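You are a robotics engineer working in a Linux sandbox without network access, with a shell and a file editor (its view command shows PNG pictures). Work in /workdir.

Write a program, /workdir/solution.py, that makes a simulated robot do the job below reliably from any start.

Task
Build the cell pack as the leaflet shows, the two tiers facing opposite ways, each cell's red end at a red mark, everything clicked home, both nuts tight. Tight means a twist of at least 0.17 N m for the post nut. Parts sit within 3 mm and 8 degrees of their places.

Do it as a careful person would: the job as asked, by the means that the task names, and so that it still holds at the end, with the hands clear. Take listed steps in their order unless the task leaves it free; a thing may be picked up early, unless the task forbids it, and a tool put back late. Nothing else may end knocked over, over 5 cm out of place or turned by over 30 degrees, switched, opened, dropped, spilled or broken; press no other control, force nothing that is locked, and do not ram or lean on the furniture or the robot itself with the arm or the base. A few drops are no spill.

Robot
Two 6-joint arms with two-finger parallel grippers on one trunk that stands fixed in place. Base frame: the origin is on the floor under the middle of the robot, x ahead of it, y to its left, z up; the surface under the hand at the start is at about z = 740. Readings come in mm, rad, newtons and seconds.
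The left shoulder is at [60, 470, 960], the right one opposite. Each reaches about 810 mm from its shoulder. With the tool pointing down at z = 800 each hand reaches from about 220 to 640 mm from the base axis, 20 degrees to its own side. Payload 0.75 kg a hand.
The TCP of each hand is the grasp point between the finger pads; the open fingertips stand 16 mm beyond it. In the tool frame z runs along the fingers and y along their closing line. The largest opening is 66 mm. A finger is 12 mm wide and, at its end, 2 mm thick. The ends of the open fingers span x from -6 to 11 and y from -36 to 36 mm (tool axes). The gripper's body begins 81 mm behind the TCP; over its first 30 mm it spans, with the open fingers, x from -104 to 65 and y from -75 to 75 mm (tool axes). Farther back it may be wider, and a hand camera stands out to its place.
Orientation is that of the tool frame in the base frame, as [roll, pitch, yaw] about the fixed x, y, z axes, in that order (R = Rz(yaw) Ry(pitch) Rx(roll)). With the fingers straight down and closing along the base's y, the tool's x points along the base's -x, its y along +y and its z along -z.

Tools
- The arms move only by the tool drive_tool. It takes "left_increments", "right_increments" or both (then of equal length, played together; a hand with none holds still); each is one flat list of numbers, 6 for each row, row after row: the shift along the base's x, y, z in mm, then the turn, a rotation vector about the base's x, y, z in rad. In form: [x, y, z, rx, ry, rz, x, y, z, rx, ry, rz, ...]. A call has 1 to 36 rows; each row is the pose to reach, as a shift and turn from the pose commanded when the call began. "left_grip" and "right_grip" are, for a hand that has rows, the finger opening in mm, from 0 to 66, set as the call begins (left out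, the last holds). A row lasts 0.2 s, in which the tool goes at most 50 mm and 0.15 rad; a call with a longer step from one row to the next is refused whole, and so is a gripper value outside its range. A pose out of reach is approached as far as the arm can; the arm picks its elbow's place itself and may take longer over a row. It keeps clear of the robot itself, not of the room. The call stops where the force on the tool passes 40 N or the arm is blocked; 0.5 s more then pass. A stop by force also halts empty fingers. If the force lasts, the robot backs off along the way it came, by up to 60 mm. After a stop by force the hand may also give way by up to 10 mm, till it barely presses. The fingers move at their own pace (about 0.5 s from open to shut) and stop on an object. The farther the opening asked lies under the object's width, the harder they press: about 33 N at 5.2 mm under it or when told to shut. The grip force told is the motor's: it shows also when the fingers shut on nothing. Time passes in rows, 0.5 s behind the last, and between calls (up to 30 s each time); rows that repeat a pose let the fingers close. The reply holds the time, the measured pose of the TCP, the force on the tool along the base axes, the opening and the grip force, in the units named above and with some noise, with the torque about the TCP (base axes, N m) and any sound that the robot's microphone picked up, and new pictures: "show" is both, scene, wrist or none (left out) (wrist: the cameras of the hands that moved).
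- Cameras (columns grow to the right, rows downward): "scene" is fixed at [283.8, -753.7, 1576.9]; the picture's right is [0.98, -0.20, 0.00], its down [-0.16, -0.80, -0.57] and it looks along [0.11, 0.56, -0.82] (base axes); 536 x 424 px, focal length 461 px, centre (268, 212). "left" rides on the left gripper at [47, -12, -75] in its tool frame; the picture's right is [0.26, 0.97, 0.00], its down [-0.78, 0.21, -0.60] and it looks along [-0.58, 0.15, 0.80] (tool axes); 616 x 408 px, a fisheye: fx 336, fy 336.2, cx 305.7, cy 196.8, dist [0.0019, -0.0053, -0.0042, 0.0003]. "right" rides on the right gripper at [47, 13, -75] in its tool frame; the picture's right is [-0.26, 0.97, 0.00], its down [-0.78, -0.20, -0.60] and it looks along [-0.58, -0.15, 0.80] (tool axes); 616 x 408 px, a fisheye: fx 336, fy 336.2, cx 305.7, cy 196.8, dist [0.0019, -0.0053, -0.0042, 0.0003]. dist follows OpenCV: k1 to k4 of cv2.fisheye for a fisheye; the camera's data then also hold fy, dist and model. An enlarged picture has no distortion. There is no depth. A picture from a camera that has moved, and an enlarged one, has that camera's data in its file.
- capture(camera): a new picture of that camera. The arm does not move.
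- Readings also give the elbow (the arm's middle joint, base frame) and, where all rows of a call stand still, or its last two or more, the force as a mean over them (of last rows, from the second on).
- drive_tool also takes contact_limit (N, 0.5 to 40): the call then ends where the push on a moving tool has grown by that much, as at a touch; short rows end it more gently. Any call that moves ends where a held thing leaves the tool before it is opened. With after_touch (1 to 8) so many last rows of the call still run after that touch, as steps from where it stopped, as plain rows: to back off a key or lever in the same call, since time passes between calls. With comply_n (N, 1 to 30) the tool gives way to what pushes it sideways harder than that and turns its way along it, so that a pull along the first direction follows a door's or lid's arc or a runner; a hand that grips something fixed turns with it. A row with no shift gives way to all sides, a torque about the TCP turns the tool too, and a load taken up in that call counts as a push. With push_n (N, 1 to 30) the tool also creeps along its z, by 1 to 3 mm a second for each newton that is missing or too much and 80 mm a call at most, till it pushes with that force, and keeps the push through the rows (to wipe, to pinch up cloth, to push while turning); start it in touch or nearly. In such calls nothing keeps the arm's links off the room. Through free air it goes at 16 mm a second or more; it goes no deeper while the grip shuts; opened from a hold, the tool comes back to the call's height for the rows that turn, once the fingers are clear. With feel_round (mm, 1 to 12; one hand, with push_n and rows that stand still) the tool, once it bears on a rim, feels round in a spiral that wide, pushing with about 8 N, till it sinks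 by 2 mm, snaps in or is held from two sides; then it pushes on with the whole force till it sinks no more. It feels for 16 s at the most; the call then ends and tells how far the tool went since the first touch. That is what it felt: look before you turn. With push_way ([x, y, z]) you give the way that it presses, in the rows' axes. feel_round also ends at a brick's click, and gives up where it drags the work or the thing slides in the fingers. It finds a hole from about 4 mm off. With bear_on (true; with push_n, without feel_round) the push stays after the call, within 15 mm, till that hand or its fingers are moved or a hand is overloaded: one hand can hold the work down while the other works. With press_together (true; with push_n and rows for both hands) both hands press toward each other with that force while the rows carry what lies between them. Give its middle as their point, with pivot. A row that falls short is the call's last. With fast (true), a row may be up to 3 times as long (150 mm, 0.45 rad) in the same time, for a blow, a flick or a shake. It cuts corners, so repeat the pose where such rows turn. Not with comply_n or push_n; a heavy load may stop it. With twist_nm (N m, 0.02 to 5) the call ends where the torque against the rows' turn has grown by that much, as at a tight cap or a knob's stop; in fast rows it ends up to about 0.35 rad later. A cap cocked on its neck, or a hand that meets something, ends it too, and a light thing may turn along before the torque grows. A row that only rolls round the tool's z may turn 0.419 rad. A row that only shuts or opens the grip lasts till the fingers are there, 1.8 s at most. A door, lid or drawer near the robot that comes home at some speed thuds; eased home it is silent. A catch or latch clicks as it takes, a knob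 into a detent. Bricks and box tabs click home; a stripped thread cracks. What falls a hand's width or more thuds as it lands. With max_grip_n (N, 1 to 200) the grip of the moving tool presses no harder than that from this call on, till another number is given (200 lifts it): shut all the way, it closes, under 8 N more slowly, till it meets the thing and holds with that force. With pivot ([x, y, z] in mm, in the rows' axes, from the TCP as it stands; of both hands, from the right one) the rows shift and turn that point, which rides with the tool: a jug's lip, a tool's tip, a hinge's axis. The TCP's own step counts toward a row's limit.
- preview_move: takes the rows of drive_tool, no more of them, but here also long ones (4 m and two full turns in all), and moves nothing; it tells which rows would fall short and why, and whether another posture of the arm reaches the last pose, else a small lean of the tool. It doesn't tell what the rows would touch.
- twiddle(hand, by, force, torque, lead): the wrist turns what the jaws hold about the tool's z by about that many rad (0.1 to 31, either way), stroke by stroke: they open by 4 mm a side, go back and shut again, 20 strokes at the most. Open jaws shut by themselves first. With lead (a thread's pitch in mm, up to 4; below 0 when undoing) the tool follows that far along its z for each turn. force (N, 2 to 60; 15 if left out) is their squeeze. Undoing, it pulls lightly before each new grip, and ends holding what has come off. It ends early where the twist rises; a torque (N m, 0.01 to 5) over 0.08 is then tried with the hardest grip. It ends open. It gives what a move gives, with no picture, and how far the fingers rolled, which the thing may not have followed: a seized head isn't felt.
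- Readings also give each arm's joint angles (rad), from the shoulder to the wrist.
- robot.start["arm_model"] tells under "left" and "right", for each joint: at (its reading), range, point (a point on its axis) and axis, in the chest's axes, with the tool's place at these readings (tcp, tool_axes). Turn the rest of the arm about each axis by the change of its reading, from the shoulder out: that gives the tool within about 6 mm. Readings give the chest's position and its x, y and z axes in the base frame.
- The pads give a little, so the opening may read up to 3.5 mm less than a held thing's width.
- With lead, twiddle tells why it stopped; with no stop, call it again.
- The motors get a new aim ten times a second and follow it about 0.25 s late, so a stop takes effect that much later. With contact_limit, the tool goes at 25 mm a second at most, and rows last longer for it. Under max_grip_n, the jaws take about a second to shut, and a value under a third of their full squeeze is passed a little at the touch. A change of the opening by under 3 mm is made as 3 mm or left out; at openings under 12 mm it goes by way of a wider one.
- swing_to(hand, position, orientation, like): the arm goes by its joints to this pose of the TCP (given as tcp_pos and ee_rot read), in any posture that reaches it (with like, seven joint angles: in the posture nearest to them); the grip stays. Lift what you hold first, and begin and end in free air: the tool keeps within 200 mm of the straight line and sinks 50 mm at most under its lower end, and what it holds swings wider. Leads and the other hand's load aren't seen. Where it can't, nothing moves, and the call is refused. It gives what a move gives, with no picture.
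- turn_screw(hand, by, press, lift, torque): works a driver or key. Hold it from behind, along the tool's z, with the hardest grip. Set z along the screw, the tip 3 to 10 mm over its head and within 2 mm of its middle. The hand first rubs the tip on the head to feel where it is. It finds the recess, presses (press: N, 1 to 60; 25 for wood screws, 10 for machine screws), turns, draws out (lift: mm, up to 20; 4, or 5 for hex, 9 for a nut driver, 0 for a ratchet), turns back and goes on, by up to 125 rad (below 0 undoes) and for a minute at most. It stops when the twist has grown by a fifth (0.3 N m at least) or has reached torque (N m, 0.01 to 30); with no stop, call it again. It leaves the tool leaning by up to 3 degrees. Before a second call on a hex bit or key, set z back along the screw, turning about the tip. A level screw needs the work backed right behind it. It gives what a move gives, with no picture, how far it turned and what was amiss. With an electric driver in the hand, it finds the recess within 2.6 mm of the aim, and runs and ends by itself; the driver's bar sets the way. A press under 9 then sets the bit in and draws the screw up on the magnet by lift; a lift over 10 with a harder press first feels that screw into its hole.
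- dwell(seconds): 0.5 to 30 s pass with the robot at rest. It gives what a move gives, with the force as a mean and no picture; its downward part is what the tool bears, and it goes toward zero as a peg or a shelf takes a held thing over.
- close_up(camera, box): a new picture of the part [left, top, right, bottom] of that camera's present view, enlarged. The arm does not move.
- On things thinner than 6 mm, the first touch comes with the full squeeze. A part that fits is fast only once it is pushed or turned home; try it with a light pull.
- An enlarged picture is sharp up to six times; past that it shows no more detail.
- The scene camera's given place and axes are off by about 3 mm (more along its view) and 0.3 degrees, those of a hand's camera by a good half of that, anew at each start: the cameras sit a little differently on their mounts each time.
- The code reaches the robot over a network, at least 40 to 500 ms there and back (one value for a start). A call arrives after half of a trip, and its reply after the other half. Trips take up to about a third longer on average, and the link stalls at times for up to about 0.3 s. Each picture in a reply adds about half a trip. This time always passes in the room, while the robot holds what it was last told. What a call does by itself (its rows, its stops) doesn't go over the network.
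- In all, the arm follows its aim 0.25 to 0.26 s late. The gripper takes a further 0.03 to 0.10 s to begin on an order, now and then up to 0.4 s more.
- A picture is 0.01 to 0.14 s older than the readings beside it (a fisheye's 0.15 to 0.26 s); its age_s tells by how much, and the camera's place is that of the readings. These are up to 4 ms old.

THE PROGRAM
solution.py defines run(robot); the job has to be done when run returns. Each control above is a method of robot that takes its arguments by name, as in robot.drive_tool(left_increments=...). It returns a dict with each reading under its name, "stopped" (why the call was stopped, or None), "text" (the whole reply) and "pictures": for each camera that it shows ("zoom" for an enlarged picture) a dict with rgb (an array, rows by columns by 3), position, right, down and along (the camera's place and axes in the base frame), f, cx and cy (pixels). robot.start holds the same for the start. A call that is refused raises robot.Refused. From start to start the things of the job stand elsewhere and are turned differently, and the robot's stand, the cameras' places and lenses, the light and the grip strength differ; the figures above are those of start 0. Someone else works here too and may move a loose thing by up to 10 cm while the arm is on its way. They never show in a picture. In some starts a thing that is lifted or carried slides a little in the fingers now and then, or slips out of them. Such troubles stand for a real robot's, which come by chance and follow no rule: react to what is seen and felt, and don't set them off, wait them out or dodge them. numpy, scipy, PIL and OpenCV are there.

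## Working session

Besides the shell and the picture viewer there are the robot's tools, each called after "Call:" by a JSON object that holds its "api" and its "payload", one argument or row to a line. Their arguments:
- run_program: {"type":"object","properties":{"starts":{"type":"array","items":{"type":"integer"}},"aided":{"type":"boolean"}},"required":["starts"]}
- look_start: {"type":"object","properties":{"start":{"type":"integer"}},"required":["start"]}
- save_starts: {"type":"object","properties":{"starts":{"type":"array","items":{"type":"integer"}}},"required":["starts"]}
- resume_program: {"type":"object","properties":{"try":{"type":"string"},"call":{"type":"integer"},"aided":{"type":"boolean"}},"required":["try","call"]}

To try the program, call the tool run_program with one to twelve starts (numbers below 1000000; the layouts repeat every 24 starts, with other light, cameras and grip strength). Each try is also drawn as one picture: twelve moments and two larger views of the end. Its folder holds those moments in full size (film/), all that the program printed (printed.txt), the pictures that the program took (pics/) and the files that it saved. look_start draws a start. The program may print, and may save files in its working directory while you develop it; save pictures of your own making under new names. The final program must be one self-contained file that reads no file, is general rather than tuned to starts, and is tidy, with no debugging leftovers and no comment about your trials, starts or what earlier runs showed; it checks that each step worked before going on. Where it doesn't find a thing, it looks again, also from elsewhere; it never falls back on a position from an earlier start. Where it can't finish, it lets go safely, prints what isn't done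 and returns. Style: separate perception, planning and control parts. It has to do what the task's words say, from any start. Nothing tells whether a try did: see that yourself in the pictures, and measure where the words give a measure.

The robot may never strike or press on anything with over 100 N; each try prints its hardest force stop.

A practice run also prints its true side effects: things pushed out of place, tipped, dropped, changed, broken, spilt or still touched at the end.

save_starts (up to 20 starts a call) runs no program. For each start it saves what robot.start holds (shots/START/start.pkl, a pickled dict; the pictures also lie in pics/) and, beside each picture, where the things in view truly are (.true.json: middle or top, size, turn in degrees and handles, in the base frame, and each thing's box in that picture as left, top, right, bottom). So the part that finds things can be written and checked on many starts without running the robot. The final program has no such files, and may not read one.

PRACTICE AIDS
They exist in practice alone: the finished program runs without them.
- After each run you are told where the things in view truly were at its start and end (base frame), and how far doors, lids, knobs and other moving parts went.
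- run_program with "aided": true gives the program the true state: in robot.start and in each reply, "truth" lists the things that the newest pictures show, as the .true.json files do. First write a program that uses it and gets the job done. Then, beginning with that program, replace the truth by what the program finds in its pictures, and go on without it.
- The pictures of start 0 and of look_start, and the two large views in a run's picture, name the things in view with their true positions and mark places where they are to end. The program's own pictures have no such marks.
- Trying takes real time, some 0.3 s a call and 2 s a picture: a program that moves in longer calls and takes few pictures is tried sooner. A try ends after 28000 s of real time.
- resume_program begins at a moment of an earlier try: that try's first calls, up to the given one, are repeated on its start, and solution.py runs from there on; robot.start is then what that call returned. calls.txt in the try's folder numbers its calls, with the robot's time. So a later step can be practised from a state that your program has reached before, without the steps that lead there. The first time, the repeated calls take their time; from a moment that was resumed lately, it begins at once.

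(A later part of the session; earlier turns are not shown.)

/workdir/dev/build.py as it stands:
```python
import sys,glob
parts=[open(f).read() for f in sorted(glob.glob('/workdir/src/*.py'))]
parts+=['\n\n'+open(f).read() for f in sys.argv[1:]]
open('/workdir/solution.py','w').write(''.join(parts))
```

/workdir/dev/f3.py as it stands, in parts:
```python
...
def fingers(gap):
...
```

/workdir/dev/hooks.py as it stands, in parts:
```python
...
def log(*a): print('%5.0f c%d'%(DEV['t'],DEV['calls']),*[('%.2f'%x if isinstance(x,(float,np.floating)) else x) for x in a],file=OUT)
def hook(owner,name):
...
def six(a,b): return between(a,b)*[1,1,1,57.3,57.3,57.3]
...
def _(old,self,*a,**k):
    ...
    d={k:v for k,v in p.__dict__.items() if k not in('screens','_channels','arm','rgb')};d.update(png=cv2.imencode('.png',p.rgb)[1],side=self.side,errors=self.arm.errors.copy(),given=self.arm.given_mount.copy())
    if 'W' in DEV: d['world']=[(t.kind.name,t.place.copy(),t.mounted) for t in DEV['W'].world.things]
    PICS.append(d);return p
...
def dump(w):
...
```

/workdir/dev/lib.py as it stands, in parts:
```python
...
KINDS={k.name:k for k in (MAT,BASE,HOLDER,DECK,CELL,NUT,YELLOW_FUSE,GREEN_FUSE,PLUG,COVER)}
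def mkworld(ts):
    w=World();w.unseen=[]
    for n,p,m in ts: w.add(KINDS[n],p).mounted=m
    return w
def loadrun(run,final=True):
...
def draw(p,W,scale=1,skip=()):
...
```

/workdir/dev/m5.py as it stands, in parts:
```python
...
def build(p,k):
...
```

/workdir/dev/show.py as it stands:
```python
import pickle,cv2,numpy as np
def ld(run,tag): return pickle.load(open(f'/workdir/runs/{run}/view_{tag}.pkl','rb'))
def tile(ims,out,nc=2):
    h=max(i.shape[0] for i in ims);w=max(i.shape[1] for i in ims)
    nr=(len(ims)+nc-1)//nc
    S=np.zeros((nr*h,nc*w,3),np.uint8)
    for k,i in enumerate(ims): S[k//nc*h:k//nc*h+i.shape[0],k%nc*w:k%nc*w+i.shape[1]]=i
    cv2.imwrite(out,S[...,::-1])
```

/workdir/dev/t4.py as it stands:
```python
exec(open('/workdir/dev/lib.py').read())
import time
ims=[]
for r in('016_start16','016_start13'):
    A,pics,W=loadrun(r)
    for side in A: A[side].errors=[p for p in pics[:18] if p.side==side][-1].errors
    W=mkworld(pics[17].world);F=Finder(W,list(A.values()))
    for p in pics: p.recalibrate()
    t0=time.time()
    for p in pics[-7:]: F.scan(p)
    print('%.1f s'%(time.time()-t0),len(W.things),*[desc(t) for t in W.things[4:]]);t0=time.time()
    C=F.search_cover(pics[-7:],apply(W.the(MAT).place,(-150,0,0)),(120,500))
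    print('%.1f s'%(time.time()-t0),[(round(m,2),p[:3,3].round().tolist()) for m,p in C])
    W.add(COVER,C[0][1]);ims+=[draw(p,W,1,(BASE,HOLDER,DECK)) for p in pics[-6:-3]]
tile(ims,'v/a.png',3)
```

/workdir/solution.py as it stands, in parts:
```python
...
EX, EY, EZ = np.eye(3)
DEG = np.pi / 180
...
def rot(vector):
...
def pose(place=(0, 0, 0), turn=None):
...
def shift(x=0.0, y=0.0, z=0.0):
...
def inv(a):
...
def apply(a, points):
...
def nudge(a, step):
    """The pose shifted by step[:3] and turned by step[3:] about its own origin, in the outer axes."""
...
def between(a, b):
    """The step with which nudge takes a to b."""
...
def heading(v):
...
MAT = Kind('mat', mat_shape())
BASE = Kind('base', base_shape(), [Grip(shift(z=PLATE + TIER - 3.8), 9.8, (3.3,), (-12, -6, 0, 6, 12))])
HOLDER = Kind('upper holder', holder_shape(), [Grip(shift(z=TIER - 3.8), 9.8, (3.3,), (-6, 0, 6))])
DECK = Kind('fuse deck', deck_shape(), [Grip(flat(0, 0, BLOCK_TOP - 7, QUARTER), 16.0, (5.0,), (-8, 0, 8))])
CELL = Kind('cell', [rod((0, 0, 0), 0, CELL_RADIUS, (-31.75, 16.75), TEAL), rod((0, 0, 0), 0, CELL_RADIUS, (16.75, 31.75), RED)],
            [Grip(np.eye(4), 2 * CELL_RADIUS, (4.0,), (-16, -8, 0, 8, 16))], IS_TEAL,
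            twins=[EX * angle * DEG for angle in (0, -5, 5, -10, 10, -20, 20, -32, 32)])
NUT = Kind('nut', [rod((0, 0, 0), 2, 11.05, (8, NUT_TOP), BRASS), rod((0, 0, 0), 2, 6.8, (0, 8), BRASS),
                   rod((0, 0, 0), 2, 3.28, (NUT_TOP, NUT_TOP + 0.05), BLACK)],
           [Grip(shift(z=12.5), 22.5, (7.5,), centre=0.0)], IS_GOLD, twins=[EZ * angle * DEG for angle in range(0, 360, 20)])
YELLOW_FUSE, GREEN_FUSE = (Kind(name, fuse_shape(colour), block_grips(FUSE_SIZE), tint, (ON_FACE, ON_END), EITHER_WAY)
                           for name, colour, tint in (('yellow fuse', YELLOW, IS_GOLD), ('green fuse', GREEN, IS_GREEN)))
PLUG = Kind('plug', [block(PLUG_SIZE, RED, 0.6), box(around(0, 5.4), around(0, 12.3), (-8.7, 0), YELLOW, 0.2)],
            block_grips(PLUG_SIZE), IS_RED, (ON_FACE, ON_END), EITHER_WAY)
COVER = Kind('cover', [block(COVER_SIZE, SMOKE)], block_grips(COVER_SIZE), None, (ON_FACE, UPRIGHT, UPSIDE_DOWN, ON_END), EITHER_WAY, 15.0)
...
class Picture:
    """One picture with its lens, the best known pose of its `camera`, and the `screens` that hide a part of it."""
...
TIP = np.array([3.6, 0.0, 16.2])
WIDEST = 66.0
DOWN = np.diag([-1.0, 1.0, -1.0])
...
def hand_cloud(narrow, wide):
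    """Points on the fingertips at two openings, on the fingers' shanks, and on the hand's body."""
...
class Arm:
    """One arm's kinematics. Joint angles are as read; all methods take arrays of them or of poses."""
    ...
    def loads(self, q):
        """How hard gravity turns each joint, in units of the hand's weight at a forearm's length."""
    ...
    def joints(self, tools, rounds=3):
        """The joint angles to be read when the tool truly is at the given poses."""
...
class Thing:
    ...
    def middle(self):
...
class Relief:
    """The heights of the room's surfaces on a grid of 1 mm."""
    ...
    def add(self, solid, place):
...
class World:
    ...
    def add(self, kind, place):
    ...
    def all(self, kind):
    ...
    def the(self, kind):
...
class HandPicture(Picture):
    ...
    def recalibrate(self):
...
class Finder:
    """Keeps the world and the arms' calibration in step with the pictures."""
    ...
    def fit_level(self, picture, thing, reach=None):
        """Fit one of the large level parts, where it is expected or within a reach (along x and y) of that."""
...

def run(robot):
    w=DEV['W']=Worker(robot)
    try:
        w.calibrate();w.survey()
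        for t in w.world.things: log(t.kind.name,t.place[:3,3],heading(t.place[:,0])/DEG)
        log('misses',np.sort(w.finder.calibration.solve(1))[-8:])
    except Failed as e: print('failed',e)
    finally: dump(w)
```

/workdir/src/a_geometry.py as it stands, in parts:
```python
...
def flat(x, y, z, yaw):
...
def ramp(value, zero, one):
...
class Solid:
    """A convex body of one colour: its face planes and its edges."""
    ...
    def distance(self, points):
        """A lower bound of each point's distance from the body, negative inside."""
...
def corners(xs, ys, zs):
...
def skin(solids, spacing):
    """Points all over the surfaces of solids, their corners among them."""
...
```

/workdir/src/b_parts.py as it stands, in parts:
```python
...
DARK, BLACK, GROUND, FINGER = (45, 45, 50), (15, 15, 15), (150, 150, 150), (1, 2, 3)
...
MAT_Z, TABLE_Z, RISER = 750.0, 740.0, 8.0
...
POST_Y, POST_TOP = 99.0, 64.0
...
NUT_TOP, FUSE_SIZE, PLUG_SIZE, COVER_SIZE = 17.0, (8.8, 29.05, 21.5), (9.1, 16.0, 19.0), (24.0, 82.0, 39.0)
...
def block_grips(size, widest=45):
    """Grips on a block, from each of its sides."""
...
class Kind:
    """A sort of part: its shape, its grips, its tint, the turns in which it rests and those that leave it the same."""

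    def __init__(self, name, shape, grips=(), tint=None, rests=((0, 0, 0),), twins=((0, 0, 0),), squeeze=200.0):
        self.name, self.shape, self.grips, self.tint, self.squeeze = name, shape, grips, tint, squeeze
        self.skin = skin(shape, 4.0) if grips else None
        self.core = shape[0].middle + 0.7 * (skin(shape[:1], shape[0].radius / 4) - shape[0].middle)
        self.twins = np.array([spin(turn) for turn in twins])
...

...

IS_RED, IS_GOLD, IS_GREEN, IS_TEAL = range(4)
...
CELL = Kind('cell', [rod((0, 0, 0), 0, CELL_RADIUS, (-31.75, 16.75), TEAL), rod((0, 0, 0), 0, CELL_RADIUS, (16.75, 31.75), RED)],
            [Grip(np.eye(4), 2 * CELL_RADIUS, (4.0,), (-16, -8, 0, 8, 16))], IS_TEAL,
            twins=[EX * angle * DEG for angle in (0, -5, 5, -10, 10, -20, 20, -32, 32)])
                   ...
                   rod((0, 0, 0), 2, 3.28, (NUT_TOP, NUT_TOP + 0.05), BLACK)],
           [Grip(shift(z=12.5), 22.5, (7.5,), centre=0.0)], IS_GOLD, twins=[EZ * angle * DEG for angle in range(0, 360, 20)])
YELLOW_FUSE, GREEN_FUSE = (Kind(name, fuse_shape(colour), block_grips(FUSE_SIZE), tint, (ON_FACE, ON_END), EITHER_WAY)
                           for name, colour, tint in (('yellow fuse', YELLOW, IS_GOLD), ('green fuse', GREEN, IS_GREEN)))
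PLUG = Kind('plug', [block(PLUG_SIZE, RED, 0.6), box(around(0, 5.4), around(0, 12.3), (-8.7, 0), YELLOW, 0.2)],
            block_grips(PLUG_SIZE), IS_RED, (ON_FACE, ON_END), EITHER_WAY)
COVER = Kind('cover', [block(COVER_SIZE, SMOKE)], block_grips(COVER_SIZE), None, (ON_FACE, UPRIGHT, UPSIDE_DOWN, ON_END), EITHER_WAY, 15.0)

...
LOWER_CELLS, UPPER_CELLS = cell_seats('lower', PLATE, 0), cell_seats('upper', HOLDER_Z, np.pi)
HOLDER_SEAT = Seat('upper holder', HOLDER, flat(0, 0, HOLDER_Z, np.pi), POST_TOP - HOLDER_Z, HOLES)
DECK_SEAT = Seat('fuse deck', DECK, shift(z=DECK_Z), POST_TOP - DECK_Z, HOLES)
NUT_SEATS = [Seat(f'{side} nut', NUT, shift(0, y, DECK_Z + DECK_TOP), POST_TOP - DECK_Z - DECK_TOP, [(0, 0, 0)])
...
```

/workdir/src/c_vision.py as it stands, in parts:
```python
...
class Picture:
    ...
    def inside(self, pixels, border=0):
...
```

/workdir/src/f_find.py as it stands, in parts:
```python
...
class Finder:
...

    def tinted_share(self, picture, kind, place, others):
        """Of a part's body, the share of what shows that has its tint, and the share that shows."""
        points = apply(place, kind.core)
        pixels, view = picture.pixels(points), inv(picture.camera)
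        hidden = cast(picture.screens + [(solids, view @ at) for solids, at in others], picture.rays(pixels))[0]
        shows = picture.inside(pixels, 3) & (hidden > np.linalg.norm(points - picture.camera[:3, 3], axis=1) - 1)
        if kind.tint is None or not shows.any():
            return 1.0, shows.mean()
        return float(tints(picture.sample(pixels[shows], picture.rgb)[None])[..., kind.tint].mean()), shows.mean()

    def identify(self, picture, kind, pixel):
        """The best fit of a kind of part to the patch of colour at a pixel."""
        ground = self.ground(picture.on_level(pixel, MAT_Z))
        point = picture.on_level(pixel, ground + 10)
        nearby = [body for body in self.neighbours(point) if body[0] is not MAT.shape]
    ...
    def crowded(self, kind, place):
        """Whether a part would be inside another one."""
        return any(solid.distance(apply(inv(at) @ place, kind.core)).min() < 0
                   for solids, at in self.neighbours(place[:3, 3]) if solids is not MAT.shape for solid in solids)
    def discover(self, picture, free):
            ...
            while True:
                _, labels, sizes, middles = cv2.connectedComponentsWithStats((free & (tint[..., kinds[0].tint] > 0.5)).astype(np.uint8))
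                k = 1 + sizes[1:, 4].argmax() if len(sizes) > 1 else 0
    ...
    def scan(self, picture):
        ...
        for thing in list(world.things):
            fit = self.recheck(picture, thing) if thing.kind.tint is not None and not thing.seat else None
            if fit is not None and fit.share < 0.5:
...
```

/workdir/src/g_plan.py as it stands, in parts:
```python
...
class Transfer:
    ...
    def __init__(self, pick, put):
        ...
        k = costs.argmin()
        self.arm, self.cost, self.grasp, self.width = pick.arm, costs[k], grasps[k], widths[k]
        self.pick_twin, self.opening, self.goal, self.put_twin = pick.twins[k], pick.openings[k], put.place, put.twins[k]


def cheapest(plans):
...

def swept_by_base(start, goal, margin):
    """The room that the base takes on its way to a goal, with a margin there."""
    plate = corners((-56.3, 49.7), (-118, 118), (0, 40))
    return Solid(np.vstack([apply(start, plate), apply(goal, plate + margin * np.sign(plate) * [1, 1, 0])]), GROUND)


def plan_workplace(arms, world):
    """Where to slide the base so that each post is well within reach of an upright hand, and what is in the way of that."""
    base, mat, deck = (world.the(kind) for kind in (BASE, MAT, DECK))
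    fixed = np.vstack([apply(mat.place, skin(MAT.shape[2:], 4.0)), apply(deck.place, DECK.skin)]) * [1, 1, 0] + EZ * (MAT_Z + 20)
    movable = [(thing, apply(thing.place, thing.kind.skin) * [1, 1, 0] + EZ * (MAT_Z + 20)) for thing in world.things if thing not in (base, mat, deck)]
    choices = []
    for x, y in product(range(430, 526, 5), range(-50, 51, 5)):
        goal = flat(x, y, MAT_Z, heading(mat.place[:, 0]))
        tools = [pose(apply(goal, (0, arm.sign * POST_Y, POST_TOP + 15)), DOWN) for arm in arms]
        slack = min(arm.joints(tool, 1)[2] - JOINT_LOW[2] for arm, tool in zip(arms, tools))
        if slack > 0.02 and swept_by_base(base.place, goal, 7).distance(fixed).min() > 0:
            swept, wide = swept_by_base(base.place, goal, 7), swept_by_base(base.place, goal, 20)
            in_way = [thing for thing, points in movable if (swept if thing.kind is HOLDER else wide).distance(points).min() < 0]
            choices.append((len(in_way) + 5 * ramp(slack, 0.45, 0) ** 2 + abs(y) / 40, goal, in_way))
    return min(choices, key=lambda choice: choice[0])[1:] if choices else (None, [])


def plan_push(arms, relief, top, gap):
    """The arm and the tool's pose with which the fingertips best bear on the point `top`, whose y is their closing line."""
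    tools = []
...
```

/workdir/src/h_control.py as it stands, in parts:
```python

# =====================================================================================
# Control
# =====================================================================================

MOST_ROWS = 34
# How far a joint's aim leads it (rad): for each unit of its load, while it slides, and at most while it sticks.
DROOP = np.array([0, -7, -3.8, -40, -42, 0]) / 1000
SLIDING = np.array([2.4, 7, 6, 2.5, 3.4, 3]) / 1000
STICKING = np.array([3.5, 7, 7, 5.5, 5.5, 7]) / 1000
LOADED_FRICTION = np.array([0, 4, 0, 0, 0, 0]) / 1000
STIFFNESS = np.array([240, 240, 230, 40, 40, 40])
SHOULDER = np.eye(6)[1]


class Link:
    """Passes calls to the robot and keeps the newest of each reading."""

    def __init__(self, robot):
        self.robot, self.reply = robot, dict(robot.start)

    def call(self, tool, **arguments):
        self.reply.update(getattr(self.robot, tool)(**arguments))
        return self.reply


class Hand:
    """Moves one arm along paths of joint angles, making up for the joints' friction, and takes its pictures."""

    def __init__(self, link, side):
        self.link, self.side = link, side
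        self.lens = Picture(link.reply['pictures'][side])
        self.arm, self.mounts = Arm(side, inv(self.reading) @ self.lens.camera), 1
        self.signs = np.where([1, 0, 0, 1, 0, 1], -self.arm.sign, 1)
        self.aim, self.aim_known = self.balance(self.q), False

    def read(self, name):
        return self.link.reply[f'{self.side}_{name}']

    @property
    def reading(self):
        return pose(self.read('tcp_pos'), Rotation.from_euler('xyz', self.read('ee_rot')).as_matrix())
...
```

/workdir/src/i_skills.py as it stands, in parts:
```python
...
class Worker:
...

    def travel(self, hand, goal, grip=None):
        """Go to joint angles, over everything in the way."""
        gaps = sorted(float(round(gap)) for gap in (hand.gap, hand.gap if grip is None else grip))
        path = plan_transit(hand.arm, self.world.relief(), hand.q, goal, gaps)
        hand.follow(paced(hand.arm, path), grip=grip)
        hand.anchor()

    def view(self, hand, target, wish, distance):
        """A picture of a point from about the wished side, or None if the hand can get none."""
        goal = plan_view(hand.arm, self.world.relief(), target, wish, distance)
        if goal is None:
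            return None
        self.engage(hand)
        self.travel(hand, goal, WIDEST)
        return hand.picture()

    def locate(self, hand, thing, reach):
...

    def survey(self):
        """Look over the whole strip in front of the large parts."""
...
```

```bash
cd /workdir; python3 - <<'EOF'
def sub(f,a,b,n=1):
    s=open(f).read();assert a in s,(f,a);open(f,'w').write(s.replace(a,b,n))
s=open('src/g_plan.py').read();a=s.index('def plan_push')
open('src/g_plan.py','w').write(s[:a]+'''def plan_push(arm, relief, top, gap, now):
    """The tool's pose in which the fingertips best bear on the point `top`, whose y is their closing line."""
    tools = []
    for flip, lean in product((0, np.pi), LEANS):
        turn = rot(EY * lean) @ rot(EZ * flip) @ DOWN
        corner = TIP + 5 * EX * np.sign(-turn[2, 0]) * (abs(lean) > 0.01)
        tools.append(top @ pose(-turn @ corner, turn))
    tools = np.array(tools)
    costs = reach_costs(arm, tools, 25) + [0.4 * np.linalg.norm(between(now, tool)[3:]) for tool in tools]
    costs[relief.room(raised(tools, 3), hand_cloud(gap, gap)[1:], Relief.TIGHT[1:]) < 0] = np.inf
    return tools[costs.argmin()] if np.isfinite(costs.min()) else None
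''')
sub('src/g_plan.py',"self.arm, self.cost, self.grasp, self.width = pick.arm, costs[k], grasps[k], widths[k]","self.arm, self.cost, self.number, self.grasp, self.width = pick.arm, costs[k], k, grasps[k], widths[k]")
sub('src/h_control.py',"        self.aim, self.aim_known = self.balance(self.q), False\n\n    def read","        self.aim, self.aim_known = self.balance(self.q), False\n        self.held, self.load, self.hold_gap = None, None, 0.0\n\n    def read")
sub('src/h_control.py','and takes its pictures."""','''and takes its pictures.

    `held` is the thing between its fingers, and `load` that thing's pose in the tool's frame.
    """''')
sub('src/h_control.py',"        self.reply.update(getattr(self.robot, tool)(**arguments))","        self.reply.update({'stopped': None}, **getattr(self.robot, tool)(**arguments))")
s=open('src/i_skills.py').read()
a=s.index('    def travel(');b=s.index('    def view(')
s=s[:a]+'''    def travel(self, hand, goal, grip=None):
        """Go to joint angles, over everything in the way."""
        gaps = sorted(float(round(gap)) for gap in (hand.gap, hand.gap if grip is None else grip))
        load = apply(hand.load, hand.held.kind.skin) if hand.held else None
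        path = plan_transit(hand.arm, self.world.relief([hand.held]), hand.q, goal, gaps, load)
        hand.follow(paced(hand.arm, path, 0.7 if hand.held else 1.0), grip=grip)
        self.check_hold(hand)
        hand.anchor()

    def check_hold(self, hand):
        if hand.held:
            hand.held.place = hand.tool @ hand.load
            if abs(hand.gap - hand.hold_gap) > 3:
                raise Failed(f'the {hand.held.kind.name} slipped')

'''+s[b:]
a=s.index('    def survey(')
s=s[:a]+'''    def survey(self, turn=0):
        """Look over the whole strip in front of the large parts, and note the loose parts. Returns the pictures."""
        mat, pictures = self.world.the(MAT), []
        for k, y in enumerate(range(490, -491, -140)):
            target = apply(mat.place, (-150, y, 0))
            hand = self.nearer_hand(target)
            wish = leaning(0, 15 * DEG, np.pi) if (k + turn) % 2 else leaning(-hand.arm.sign * 120 * DEG, 10 * DEG, hand.arm.sign * 60 * DEG)
            picture = self.view(hand, target, wish, 240)
            if picture is not None:
                self.finder.scan(picture)
                pictures.append(picture)
        return pictures

    def find_cover(self, pictures):
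        found = self.finder.search_cover(pictures, apply(self.world.the(MAT).place, (-150, 0, 0)), (120, 500))
        place = next(place for _, place in found if abs(self.finder.ground(place[:3, 3]) - apply(place, COVER.skin)[:, 2].min()) < 5)
        self.world.add(COVER, place)

    def examine(self, hand, thing):
        """Measure a loose part, and its neighbours, from close above."""
        picture = hand.picture()
        self.finder.scan(picture)
        if thing not in self.world.things:
            raise Failed(f'the {thing.kind.name} is not where it was')
        if thing.kind in (BASE, HOLDER, DECK):
            fit = self.finder.fit_level(picture, thing) or self.finder.fit_level(picture, thing, (40, 40))
        else:
            fit = self.finder.refit(hand.picture(thing.middle, thing.kind.shape[0].radius + 14), thing.kind, thing.place, [thing], 2.0)
        if fit is None or fit.share < 0.45:
            raise Failed(f'the {thing.kind.name} does not show clearly')
        thing.place, thing.landmark = fit.place, None

    def approach(self, thing, plan):
        """Bring a hand over a part and measure it. Returns the tool's pose for the grip, or None if the plan no longer holds."""
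        hand = self.hands[plan.arm.side]
        self.engage(hand)
        self.travel(hand, hand.arm.joints(raised(thing.place @ plan.pick_twin @ plan.grasp, HOVER)), WIDEST)
        self.examine(hand, thing)
        relief, only = self.world.relief([thing]), np.arange(len(grasps_of(thing.kind)[0])) == plan.number
        stance = Stances(hand.arm, relief, thing.kind, thing.place, Stances.PICKING, give=2.0, rise=15, wanted=only)
        if not np.isfinite(stance.costs[plan.number]):
            return None
        plan.pick_twin, plan.opening = stance.twins[plan.number], stance.openings[plan.number]
        tool = raised(thing.place @ plan.pick_twin @ plan.grasp, stance.lifts[plan.number])
        step = between(hand.tool, raised(tool, HOVER))
        return tool if np.linalg.norm(step[:3]) < 20 and np.linalg.norm(step[3:]) < 0.4 else None

    def grasp(self, hand, thing, plan, tool):
        """Come down on a part and shut the fingers on it."""
        tips = TIP + np.outer([-0.5, 0.5], EY * plan.opening)
        hand.follow(hand.arm.joints(np.array([raised(tool, height) for height in (HOVER - 4, HOVER - 8, 22, 16, 10, 5, 2, 0.5, 0)])), grip=plan.opening)
        hand.settle(tool, tips, 1.5)
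        nominal = inv(plan.grasp)
        hand.load = nudge(nominal, between(nominal, inv(hand.tool) @ thing.place @ plan.pick_twin) * [1, 0, 1, 0, 1, 0])
        hand.grip(0, max_grip_n=thing.kind.squeeze)
        if not -5 < hand.gap - plan.width < 2.5:
            hand.grip(plan.opening)
            hand.line(raised(tool, HOVER), 15)
            raise Failed(f'the fingers did not get hold of the {thing.kind.name}')
        hand.held, hand.hold_gap = thing, hand.gap

    def release(self, hand, opening, twin):
        self.check_hold(hand)
        hand.held.place, hand.held = hand.held.place @ inv(twin), None
        hand.grip(opening)

    def lift(self, hand, height):
        hand.line(raised(hand.tool, height), 10)
        self.check_hold(hand)

    def measure_load(self, hand):
        """Measure how the held part sits in the fingers."""
        self.check_hold(hand)
        thing = hand.held
        picture = hand.picture() if thing.kind in (HOLDER, DECK) else hand.picture(thing.middle, thing.kind.shape[0].radius + 14)
        fit = self.finder.fit_held(picture, thing)
        if fit.share > 0.45:
            thing.place, hand.load = fit.place, inv(picture.tool) @ fit.place
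        return picture

    def set_down(self, hand, plan):
        """Put the held part down on the free place of its plan."""
        self.travel(hand, hand.arm.joints(raised(plan.goal @ plan.put_twin @ inv(hand.load), HOVER)))
        self.measure_load(hand)
        tool = plan.goal @ plan.put_twin @ inv(hand.load)
        hand.line(raised(tool, 5))
        hand.sink(hand.miss(tool, [TIP])[1] + 6, [TIP])
        hand.command([hand.balance(hand.q)])
        self.release(hand, plan.width + 12, plan.put_twin)
        self.lift(hand, HOVER)

    def slide(self, hand, goal):
        """Drag the held base over the mat."""
        hand.line(goal @ inv(hand.load), 6, rest=1)
        hand.command([hand.balance(hand.q)])
        self.release(hand, 22, np.eye(4))
        self.lift(hand, HOVER + 10)
        self.find_pack(hand, 8.0)

    def find_pack(self, hand, reach=4.0, picture=None):
        if not self.finder.track_pack(picture or hand.picture(), reach):
            raise Failed('the pack does not show clearly')

    def insert(self, hand, seat, plan):
        """Lower the held part into its seat as far as the fingers can go, and let go of it."""
        def target(height):
            return raised(self.world.the(BASE).place @ seat.home @ plan.put_twin @ inv(hand.load), height)

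        def gauge():
            picture = self.measure_load(hand)
            self.find_pack(hand, picture=picture if picture.dist is not None else None)
            return apply(hand.load @ inv(plan.put_twin), seat.guides)

        thing = hand.held
        self.travel(hand, hand.arm.joints(target(seat.entry + 20)))
        guides = gauge()
        hand.line(target(seat.entry + 5), 5)
        hand.settle(target(seat.entry + 5), guides, 2.0)
        if seat.kind is not CELL:
            guides = gauge()
        hand.align(target(seat.entry), guides, 1.0 if seat.kind is CELL else 0.35)
        hand.sink(hand.miss(target(seat.entry), guides)[1] + 4, guides)
        room = self.world.relief([thing]).room(target(0)[None], hand_cloud(plan.width, plan.width + 3.5), Relief.TIGHT)[0]
        hand.line(target(np.clip(-room, 0, seat.give)), 4, rest=1)
        self.release(hand, plan.width + 3.5, plan.put_twin)
        self.lift(hand, 22)
        thing.seat, thing.place = seat, self.world.the(BASE).place @ seat.home

    def push_home(self, hand, thing, top, force):
        """Press on a point of a part (a pose in its frame) with the fingertips."""
        tool = plan_push(hand.arm, self.world.relief(), thing.place @ top, 8.0, hand.tool)
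        if tool is None:
            raise Failed(f'the {thing.kind.name} cannot be reached')
        self.travel(hand, hand.arm.joints(raised(tool, 20)), 8.0)
        point = apply(inv(tool), (thing.place @ top)[:3, 3])
        hand.line(raised(tool, 7), 5)
        hand.align(tool, [point], 1.2)
        hand.sink(hand.miss(tool, [point])[1] + 3, [point])
        heard, lowest = hand.press(point, force)
        self.lift(hand, 25)
        return heard, between(tool, lowest)[2]
'''
open('src/i_skills.py','w').write(s)
open('src/j_job.py','w').write('''

# =====================================================================================
# The job
# =====================================================================================

class Job:
    """Builds the pack step by step, in the leaflet's order."""

    def __init__(self, robot):
        self.worker = Worker(robot)
        self.world, self.arms = self.worker.world, [hand.arm for hand in self.worker.hands.values()]

    def take(self, choose):
        """Get hold of the part and by the plan that `choose` gives, choosing anew if a close look spoils the plan."""
        for _ in range(4):
            thing, plan = choose()
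            if plan is None:
                raise Failed('no hand can get at the part')
            tool = self.worker.approach(thing, plan)
            if tool is not None:
                hand = self.worker.hands[plan.arm.side]
                self.worker.grasp(hand, thing, plan, tool)
                return hand, plan
        raise Failed(f'the {thing.kind.name} keeps lying otherwise than planned')

    def move_aside(self, thing, reserved):
        def choose():
            picks = pick_stances(self.arms, self.world.relief([thing]), thing)
            return thing, plan_removal(picks, self.world.relief([thing], reserved), thing)

        hand, plan = self.take(choose)
        self.worker.lift(hand, 20)
        self.worker.set_down(hand, plan)

    def look_around(self):
        self.worker.calibrate()
        pictures = self.worker.survey()
        self.worker.find_cover(pictures)
        self.world.unseen = []

    def draw_base_near(self):
        """Slide the base to where the hands can work on it from above."""
        base = self.world.the(BASE)
        for _ in range(8):
            goal, in_way = plan_workplace(self.arms, self.world)
            if goal is None:
                raise Failed('there is no room to work on the base')
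            if not in_way:
                break
            self.move_aside(min(in_way, key=lambda thing: thing.kind is HOLDER), [([swept_by_base(base.place, goal, 20)], np.eye(4))])

        def choose():
            relief = self.world.relief([base])
            return base, cheapest(Transfer(pick, Stances(pick.arm, relief, BASE, goal, Stances.PUTTING, 1.0))
                                  for pick in pick_stances(self.arms, relief, base))

        hand, plan = self.take(choose)
        self.worker.slide(hand, goal)

    def choose_part(self, seat):
        """A loose part for a seat, and its transfer: into the seat if one can be had, or else to a stopover."""
        pack, options = self.world.the(BASE).place, []
        puts = seat_stances(self.arms, self.world.relief(), seat, pack)
        for thing in sorted(self.world.loose(seat.kind), key=lambda thing: -thing.middle[1] * np.sign(seat.home[1, 3])):
            picks = pick_stances(self.arms, self.world.relief([thing]), thing)
            options.append((thing, picks, cheapest(Transfer(pick, put) for pick, put in zip(picks, puts))))
            if options[-1][2] and options[-1][2].cost < GOOD_ENOUGH:
                break
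        best = cheapest(plan for _, _, plan in options)
        if best:
            best.seat = seat
            return next(thing for thing, _, plan in options if plan is best), best
        for thing, picks, _ in options:
            plan = plan_stopover(picks, puts, self.world.relief([thing]), seat.kind)
            if plan:
                return thing, plan
        return None, None

    def mount(self, seat):
        """Bring a part into its seat. Returns the hand that did it and the part."""
        for _ in range(3):
            hand, plan = self.take(lambda: self.choose_part(seat))
            thing = hand.held
            self.worker.lift(hand, 20)
            if plan.seat:
                self.worker.insert(hand, seat, plan)
                return hand, thing
            self.worker.set_down(hand, plan)
        raise Failed(f'the {seat.name} cannot be brought to its place')
''')
sub('src/g_plan.py',"put.place, put.twins[k]\n","put.place, put.twins[k]\n        self.seat = None\n")
sub('dev/hooks.py',"t.mounted","t.seat and t.seat.name",5)
open('dev/hooks.py','a').write('''
import base64,zlib
KINDS={k.name:k for k in (MAT,BASE,HOLDER,DECK,CELL,NUT,YELLOW_FUSE,GREEN_FUSE,PLUG,COVER)}
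SEATS={s.name:s for s in LOWER_CELLS+UPPER_CELLS+NUT_SEATS+FUSE_SEATS+[HOLDER_SEAT,DECK_SEAT,COVER_SEAT,PLUG_SEAT]}
def desc(t): return '%s(%.0f %.0f %.0f y%.0f e%.0f)'%(t.kind.name[:4],*t.middle,heading(t.place[:,0 if t.kind in(CELL,NUT,BASE,HOLDER,DECK,MAT) else 1])/DEG,t.evidence)
CKS={}
def checkpoint(job,name):
    w=job.worker;T=w.world.things
    d=dict(calls=DEV['calls'],reply={k:np.array(v).tolist() for k,v in w.link.reply.items() if k not in('pictures','truth','arm_model','text')},parked=[h.side for h in w.parked],
      things=[(t.kind.name,{**t.__dict__,'kind':None,'seat':t.seat and t.seat.name,'landmark':None}) for t in T],
      hands={s:dict({k:v for k,v in h.__dict__.items() if k not in('link','arm','lens','held')},held=h.held and T.index(h.held),arm=(h.arm.given_mount,h.arm.errors),lens={**h.lens.__dict__,'rgb':None}) for s,h in w.hands.items()})
    CKS[name]=d;pickle.dump(CKS,open('ck.pkl','wb'));log('== checkpoint',name)
def restore(robot):
    d=pickle.loads(base64.b64decode(RESUME));w=Worker.__new__(Worker);w.link=Link(robot);w.link.reply={**d['reply'],**w.link.reply};w.world=World();w.world.unseen=[];w.hands={}
    for n,t in d['things']: x=w.world.add(KINDS[n],None);x.__dict__.update(t,kind=KINDS[n],seat=t['seat'] and SEATS[t['seat']])
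    for s,v in d['hands'].items():
        h=w.hands[s]=Hand.__new__(Hand);h.__dict__.update(v,link=w.link,arm=Arm(s,v['arm'][0]),lens=Picture.__new__(Picture),held=v['held'] and w.world.things[v['held']]);h.arm.errors=v['arm'][1];h.lens.__dict__.update(v['lens'])
    w.finder=Finder(w.world,[h.arm for h in w.hands.values()]);w.parked={w.hands[s] for s in d['parked']};DEV['calls']=d['calls']
    j=Job.__new__(Job);j.worker,j.world,j.arms=w,w.world,[h.arm for h in w.hands.values()];return j
def tilt(t): return np.arccos(np.clip(-t[2,2],-1,1))/DEG
@hook(Link,'call')
def _(old,self,tool,**k):
    r=old(self,tool,**k);x=[l for l in r.get('text','').split('\\n') if l and not l.startswith(('t:','left_','right_','chest'))]
    if x and tool!='close_up' and 'show' not in k: log('  text',x)
    return r
@hook(Worker,'approach')
def _(old,self,thing,plan):
    b=thing.place;log('approach',plan.arm.side[0],desc(thing),'cost',plan.cost,'tilts %.0f %.0f'%(tilt(b@plan.pick_twin@plan.grasp),tilt(plan.goal@plan.put_twin@plan.grasp)),'w',plan.width,plan.opening,'to',plan.seat.name if plan.seat else plan.goal[:3,3])
    r=old(self,thing,plan);log('  seen',six(b,thing.place),'ok' if r is not None else 'REPLAN');return r
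@hook(Worker,'grasp')
def _(old,self,hand,thing,plan,tool):
    try: old(self,hand,thing,plan,tool)
    finally: log('  grasp miss',six(tool,hand.tool),'gap',hand.gap,hand.read('grip_force'))
@hook(Finder,'fit_held')
def _(old,self,p,thing,*a):
    f=old(self,p,thing,*a);R=np.kron(np.eye(2),p.tool[:3,:3].T);log('  held',f.share,f.count,R@six(thing.place,f.place));return f
@hook(Finder,'track_pack')
def _(old,self,p,*a):
    b=self.world.the(BASE).place;r=old(self,p,*a);n=self.world.the(BASE).place;log('  pack',r,six(b,n),n[:3,3]);return r
@hook(Hand,'align')
def _(old,self,goal,pts,*a):
    c=DEV['calls'];b=self.miss(self.on_arc(goal,pts),pts)[0];r=old(self,goal,pts,*a);log('  align %.2f -> %.2f in %d, above %.1f'%(b,r,DEV['calls']-c,self.miss(goal,pts)[1]));return r
@hook(Hand,'sink')
def _(old,self,depth,pts):
    b=self.tool;r=old(self,depth,pts);log('  sink',depth,apply(self.tool,pts).mean(0)-apply(b,pts).mean(0),'F',self.read('force'));return r
@hook(Hand,'press')
def _(old,self,pt,force,*a):
    b=self.tool;r=old(self,pt,force,*a);log('  press',force,apply(r[1],pt)-apply(b,pt),'after',apply(self.tool,pt)-apply(b,pt));return r
@hook(Worker,'release')
def _(old,self,hand,*a):
    t=hand.held;old(self,hand,*a);log('  released',desc(t),'in pack',six(np.eye(4),inv(self.world.the(BASE).place)@t.place),'gap',hand.gap)
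def truth(w,*names):
    return ['%s %s %s'%(t['name'][:8],np.array(t.get('middle',t.get('top'))),t.get('turn')) for t in w.link.reply.get('truth',[]) if any(n in t['name'] for n in names)]
''')
open('dev/build.py','w').write('''import sys,glob,pickle,base64
parts=[open(f).read() for f in sorted(glob.glob('/workdir/src/*.py'))]
ck=[a for a in sys.argv[1:] if '@' in a]
parts+=['\\n\\n'+open(f).read() for f in sys.argv[1:] if f not in ck]
if len(sys.argv)>1: parts.append('\\nRESUME=RESUME_AT=None\\n')
if ck:
    run,name=ck[0].split('@');run=glob.glob(f'/workdir/runs/{run}*')[0];d=pickle.load(open(run+'/ck.pkl','rb'))[name]
    parts.append('RESUME=%r;RESUME_AT=%r\\n'%(base64.b64encode(pickle.dumps(d)),name));print('resume',run.split('/')[-1],'call',d['calls'])
open('/workdir/solution.py','w').write(''.join(parts))
''')
open('dev/x6.py','w').write('''def run(robot):
    j=restore(robot) if RESUME else Job(robot);w=DEV['W']=j.worker
    try:
        if not RESUME:
            j.look_around();log(*[desc(t) for t in w.world.things]);checkpoint(j,'looked')
        if RESUME_AT in(None,'looked'):
            j.draw_base_near();checkpoint(j,'near')
        for seat in LOWER_CELLS[:3]:
            hand,thing=j.mount(seat)
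            hand.picture();log('truth',w.link.reply.get('truth'))
            for f in (12,25):
                log('  pushed',w.push_home(hand,thing,shift(z=8.2),f)[1])
            w.find_pack(hand);checkpoint(j,seat.name)
    except Failed as e: print('failed',e)
    finally: dump(w)
''')
sub('dev/lib.py',"w.add(KINDS[n],p).mounted=m","w.add(KINDS[n],p).seat=SEATS.get(m)")
sub('dev/lib.py',"def mkworld","SEATS={s.name:s for s in LOWER_CELLS+UPPER_CELLS+NUT_SEATS+FUSE_SEATS+[HOLDER_SEAT,DECK_SEAT,COVER_SEAT,PLUG_SEAT]}\ndef mkworld")
open('dev/t5.py','w').write('''exec(open('/workdir/dev/lib.py').read())
import time
for r in('016_start16','016_start13'):
    A,pics,W=loadrun(r)
    for side in A: A[side].errors=[p for p in pics[:18] if p.side==side][-1].errors
    W=mkworld(pics[17].world);F=Finder(W,list(A.values()))
    for p in pics: p.recalibrate()
    for p in pics[-7:]: F.scan(p)
    print(len(W.things),*[desc(t) for t in W.things])
    W.add(COVER,F.search_cover(pics[-7:],apply(W.the(MAT).place,(-150,0,0)),(120,500))[0][1])
    arms=list(A.values());t0=time.time();goal,way=plan_workplace(arms,W);print(goal[:3,3],[desc(t) for t in way],'%.1fs'%(time.time()-t0))
    base=W.the(BASE)
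    for t in way:
        t0=time.time();p=plan_removal(pick_stances(arms,W.relief([t]),t),W.relief([t],[([swept_by_base(base.place,goal,20)],np.eye(4))]),t)
        print(desc(t),p and (p.arm.side,p.cost,p.goal[:3,3],heading(p.goal[:,0])/DEG),'%.1fs'%(time.time()-t0));t.place=p.goal
    base.place=goal;j=Job.__new__(Job);j.world,j.arms=W,arms
    for seat in LOWER_CELLS+[HOLDER_SEAT]+UPPER_CELLS+[DECK_SEAT]+NUT_SEATS+FUSE_SEATS+[COVER_SEAT,PLUG_SEAT]:
        for _ in range(3):
            t0=time.time();t,p=j.choose_part(seat)
            if not p: print(seat.name,'NONE');break
            tl=lambda x:np.arccos(-x[2,2])/DEG
            print(seat.name,desc(t),p.arm.side[0],'%.1f'%p.cost,'%.0f %.0f'%(tl(t.place@p.pick_twin@p.grasp),tl(p.goal@p.put_twin@p.grasp)),'' if p.seat else p.goal[:3,3],'%.1fs'%(time.time()-t0));t.place=p.goal
            if p.seat: t.seat=seat;break
    break
''')
EOF
python3 dev/t5.py
```

```text
23 fuse(585 -426 760 y0 e0) base(585 -156 755 y0 e0) uppe(587 114 751 y-180 e0) mat(541 -156 745 y0 e0) cell(494 232 757 y48 e50) cell(375 259 748 y-179 e34) cell(429 58 759 y-0 e31) cell(357 184 749 y-77 e30) cell(445 96 759 y-179 e48) gree(419 231 754 y171 e54) cell(432 16 758 y-1 e42) plug(451 -303 755 y-79 e24) nut(342 -210 752 y-0 e18) nut(338 -288 752 y-0 e22) cell(445 -334 758 y179 e43) cell(429 -372 759 y0 e48) cell(428 -448 759 y179 e35) cell(428 -410 759 y179 e36) cell(340 -525 749 y80 e55) yell(514 -366 753 y-176 e30) cell(508 -505 759 y-75 e37) plug(460 -448 754 y179 e6) plug(460 -409 754 y178 e7)Traceback (most recent call last):
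  File "/workdir/dev/t5.py", line 11, in <module>
    arms=list(A.values());t0=time.time();goal,way=plan_workplace(arms,W);print(goal[:3,3],[desc(t) for t in way],'%.1fs'%(time.time()-t0))
                                                                               ~~~~^^^^^^
TypeError: 'NoneType' object is not subscriptable
```

```bash
cd /workdir; cat > dev/t6.py <<'EOF'
exec(open('/workdir/dev/lib.py').read())
A,pics,W=loadrun('016_start16')
for side in A: A[side].errors=[p for p in pics[:18] if p.side==side][-1].errors
W=mkworld(pics[17].world);F=Finder(W,list(A.values()))
for p in pics: p.recalibrate()
ims=[]
for p in pics[-3:]: F.scan(p);ims.append(draw(p,W,1,(BASE,HOLDER,DECK)));print(*[desc(t) for t in W.things[4:]])
tile(ims[1:],'v/a.png',2)
EOF
python3 dev/t6.py
```

```text
cell(445 -334 758 y180 e56) cell(428 -371 759 y-2 e48) cell(427 -447 759 y179 e19) cell(428 -409 759 y179 e19) cell(341 -524 749 y80 e19) plug(451 -303 755 y-80 e24) yell(514 -366 753 y-176 e30)
cell(445 -334 758 y179 e43) cell(429 -372 759 y0 e48) cell(428 -448 759 y179 e35) cell(428 -410 759 y179 e36) cell(340 -525 749 y80 e55) plug(451 -303 755 y-80 e24) yell(514 -366 753 y-176 e30) cell(507 -505 758 y-75 e25) plug(460 -448 754 y179 e6) plug(460 -409 754 y178 e7) nut(339 -288 752 y0 e11)
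cell(445 -334 758 y179 e43) cell(429 -372 759 y0 e48) cell(428 -448 759 y179 e35) cell(428 -410 759 y179 e36) cell(340 -525 749 y80 e55) plug(451 -303 755 y-80 e24) yell(514 -366 753 y-176 e30) cell(508 -505 759 y-75 e37) plug(460 -448 754 y179 e6) plug(460 -409 754 y178 e7) nut(339 -288 752 y0 e11)
```

View /workdir/v/a.png

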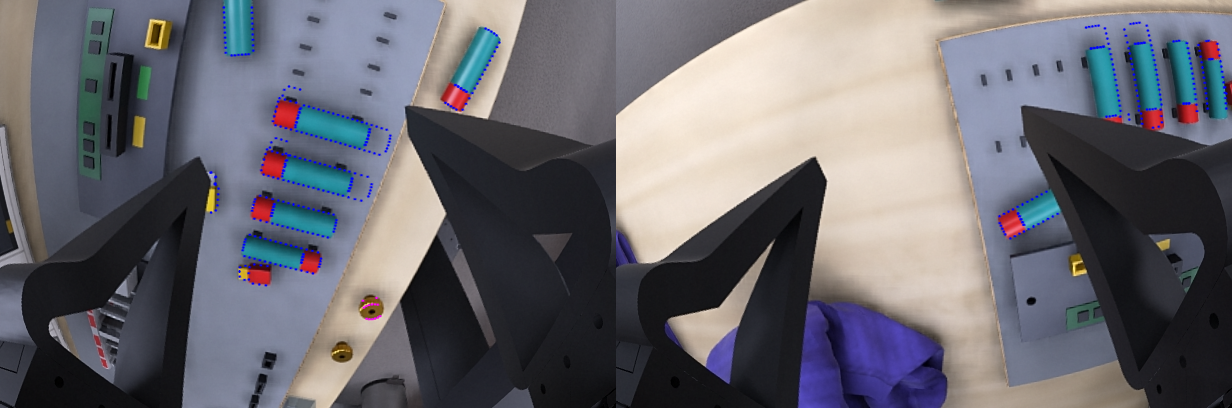

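```bash
cd /workdir; cat > dev/ed.py <<'EOF'
def sub(f,a,b,n=1):
    f=f if '/' in f else [g for g in __import__('glob').glob('/workdir/src/*.py') if g.split('/')[-1].startswith(f)][0]
    s=open(f).read();assert a in s,(f,a);open(f,'w').write(s.replace(a,b,n))
def cut(f,a,b,new):
    "replace from the text a up to (not including) the text b; b None = end"
    f=f if '/' in f else [g for g in __import__('glob').glob('/workdir/src/*.py') if g.split('/')[-1].startswith(f)][0]
    s=open(f).read();i=s.index(a);j=len(s) if b is None else s.index(b,i+1);open(f,'w').write(s[:i]+new+s[j:])
EOF
python3 - <<'EOF'
exec(open('dev/ed.py').read())
sub('b','''    """A sort of part: its shape, its grips, its tint, the turns in which it rests and those that leave it the same."""

    def __init__(self, name, shape, grips=(), tint=None,''','''    """A sort of part: its shape, its grips, its first solids' tints, the turns in which it rests and those that leave it the same."""

    def __init__(self, name, shape, grips=(), tints=(),''')
sub('b',"self.name, self.shape, self.grips, self.tint, self.squeeze = name, shape, grips, tint, squeeze","self.name, self.shape, self.grips, self.tints, self.squeeze = name, shape, grips, tints, squeeze")
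sub('b',"self.core = shape[0].middle + 0.7 * (skin(shape[:1], shape[0].radius / 4) - shape[0].middle)","self.cores = [solid.middle + 0.7 * (skin([solid], solid.radius / 4) - solid.middle) for solid in shape[:len(tints)]]")
sub('b',"(-16, -8, 0, 8, 16))], IS_TEAL,","(-16, -8, 0, 8, 16))], (IS_TEAL, IS_RED),")
sub('b',"centre=0.0)], IS_GOLD,","centre=0.0)], (IS_GOLD,),")
sub('b',"block_grips(FUSE_SIZE), tint,","block_grips(FUSE_SIZE), (tint,),")
sub('b',"block_grips(PLUG_SIZE), IS_RED,","block_grips(PLUG_SIZE), (IS_RED, IS_GOLD),")
sub('b',"block_grips(COVER_SIZE), None,","block_grips(COVER_SIZE), (),")
cut('f','    def tinted_share','    def identify','''    def tinted_share(self, picture, kind, place, others):
        """Of each coloured piece of a part, the least share that has its tint where it shows, and the least share that shows."""
        view, tinted, showing = inv(picture.camera), 1.0, 1.0
        for solid, core, tint in zip(kind.shape, kind.cores, kind.tints):
            pixels = picture.pixels(apply(place, core))
            rays = picture.rays(pixels)
            depth, colour, _ = cast([(kind.shape, view @ place)], rays)
            shows = picture.inside(pixels, 3) & (cast(picture.screens + [(solids, view @ at) for solids, at in others], rays)[0] > depth - 3)
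            own, showing = shows & (colour == solid.colour).all(1), min(showing, shows.mean())
            if own.mean() > 0.25:
                tinted = min(tinted, float(tints(picture.sample(pixels[own], picture.rgb)[None])[..., tint].mean()))
        return tinted, showing

''')
sub('f',"apply(inv(at) @ place, kind.core)","apply(inv(at) @ place, kind.cores[0])")
sub('f',"kinds[0].tint]","kinds[0].tints[0]]")
sub('f',"if thing.kind.tint is not None and not thing.seat","if thing.kind.tints and not thing.seat")
cut('g',"def swept_by_base","def plan_push",'''def swept_by_base(start, goal, margin):
    """The room that the base takes on its way to a goal, with a margin there."""
    plate = corners((-56.3, 49.7), (-118, 118), (-40, 40))
    return Solid(np.vstack([apply(start, plate), apply(goal, plate + margin * np.sign(plate) * [1, 1, 0])]), GROUND)


def plan_workplace(arms, world):
    """Where to slide the base so that each post is well within reach of an upright hand, and what is in the way of that."""
    base, mat, deck = (world.the(kind) for kind in (BASE, MAT, DECK))
    fixed = np.vstack([apply(mat.place, skin(MAT.shape[2:], 4.0)), apply(deck.place @ shift(y=8), DECK.skin)])
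    movable = [(thing, apply(thing.place, thing.kind.skin)) for thing in world.things if thing not in (base, mat, deck)]
    choices = []
    for x, y in product(np.arange(430, 531, 2.5), range(-48, 49, 6)):
        goal = flat(x, y, MAT_Z, heading(mat.place[:, 0]))
        tools = [pose(apply(goal, (0, arm.sign * POST_Y, POST_TOP + 15)), DOWN) for arm in arms]
        slack = min(arm.joints(tool, 1)[2] - JOINT_LOW[2] for arm, tool in zip(arms, tools))
        spare = swept_by_base(base.place, goal, 0).distance(fixed).min() if slack > -0.2 else 0
        if spare > 0:
            narrow, wide = swept_by_base(base.place, goal, 10), swept_by_base(base.place, goal, 20)
            in_way = [thing for thing, points in movable if (narrow if thing.kind is HOLDER else wide).distance(points).min() < 2]
            choices.append((len(in_way) + 5 * (max(0.45 - slack, 0) / 0.45) ** 2 + 0.5 * ramp(spare, 5, 0) + abs(y) / 40, goal, in_way))
    return min(choices, key=lambda choice: choice[0])[1:] if choices else (None, [])


''')
EOF
python3 dev/t5.py
```

```text
20 fuse(585 -426 760 y0 e0) base(585 -156 755 y0 e0) uppe(587 114 751 y-180 e0) mat(541 -156 745 y0 e0) cell(494 232 757 y48 e50) cell(359 184 749 y-77 e25) cell(445 96 759 y-179 e48) gree(419 231 754 y171 e56) cell(429 56 759 y-0 e33) cell(432 16 758 y-1 e42) plug(451 -303 755 y-79 e24) nut(342 -210 752 y-0 e18) nut(338 -288 752 y-0 e22) cell(445 -334 758 y179 e43) cell(429 -372 759 y0 e48) cell(340 -525 749 y80 e55) yell(514 -366 753 y-176 e30) cell(428 -448 759 y0 e60) cell(429 -410 759 y1 e40) cell(508 -505 759 y-75 e37)
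[520.   0. 750.] ['uppe(587 114 751 y-180 e0)', 'cell(445 96 759 y-179 e48)', 'cell(429 56 759 y-0 e33)', 'cell(432 16 758 y-1 e42)'] 0.9s
uppe(587 114 751 y-180 e0) ('left', np.float64(1.6272828637468288), array([618.02, 372.01, 740.  ]), -149.99999999999997) 0.4s
cell(445 96 759 y-179 e48) ('left', np.float64(0.41686686326587946), array([522.  , 180.  , 759.19]), 180.0) 1.3s
cell(429 56 759 y-0 e33) ('left', np.float64(0.8154453899841256), array([426.  , 288.  , 749.19]), 0.0) 1.2s
cell(432 16 758 y-1 e42) ('left', np.float64(1.0067499266501525), array([342.  ,  60.  , 749.19]), -90.00000000000001) 0.9s
lower cell 6 cell(494 232 757 y48 e50) l 2.9 23 25  0.4s
lower cell 5 cell(418 288 749 y0 e33) l 1.8 16 16  0.3s
lower cell 1 cell(340 -525 749 y80 e55) r 2.7 15 15  0.3s
lower cell 2 cell(508 -505 759 y-75 e37) r 1.6 23 23  0.3s
lower cell 3 cell(428 -448 759 y0 e60) r 2.6 6 21  0.3s
lower cell 4 cell(359 184 749 y-77 e25) l 3.0 7 21  0.3s
upper holder uppe(618 372 741 y-150 e0) l 1.2 30 30  0.2s
upper cell 6 cell(530 180 759 y180 e48) l 2.7 23 23  0.3s
upper cell 5 cell(342 68 749 y-90 e42) l 1.6 16 16  0.3s
upper cell 1 cell(429 -410 759 y1 e40) r 2.5 24 23  0.3s
upper cell 2 cell(429 -372 759 y0 e48) r 1.4 24 23  0.3s
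upper cell 3 cell(445 -334 758 y179 e43) r 2.4 8 21  0.3s
upper cell 4 NONE
fuse deck fuse(585 -426 760 y0 e0) r 1.6 30 30  0.2s
left nut nut(342 -210 752 y-0 e18) r 1.6 11 15 [342.  36. 740.] 0.6s
left nut nut(342 36 752 y0 e18) l 1.5 0 0  0.2s
right nut nut(338 -288 752 y-0 e22) r 1.6 1 0  0.2s
yellow fuse yell(514 -366 753 y-176 e30) r 2.3 46 45  0.4s
green fuse gree(419 231 754 y171 e56) l 3.7 40 52  0.3s
cover cove(358 -36 752 y90 e0) r 3.5 45 45 [ 342.  -139.5  781. ] 1.6s
cover cove(342 -120 781 y-90 e0) r 1.6 30 60  0.3s
plug plug(451 -303 755 y-79 e24) r 2.0 45 45  0.4s
```

```bash
cd /workdir; python3 dev/build.py dev/hooks.py dev/x6.py; python3 -m pyflakes solution.py 2>&1 | head; python3 dev/mock.py
```

```text
python3.13: No module named pyflakes
failed the fuse deck is not to be seen
mock ok 13 27.299999999999997
```

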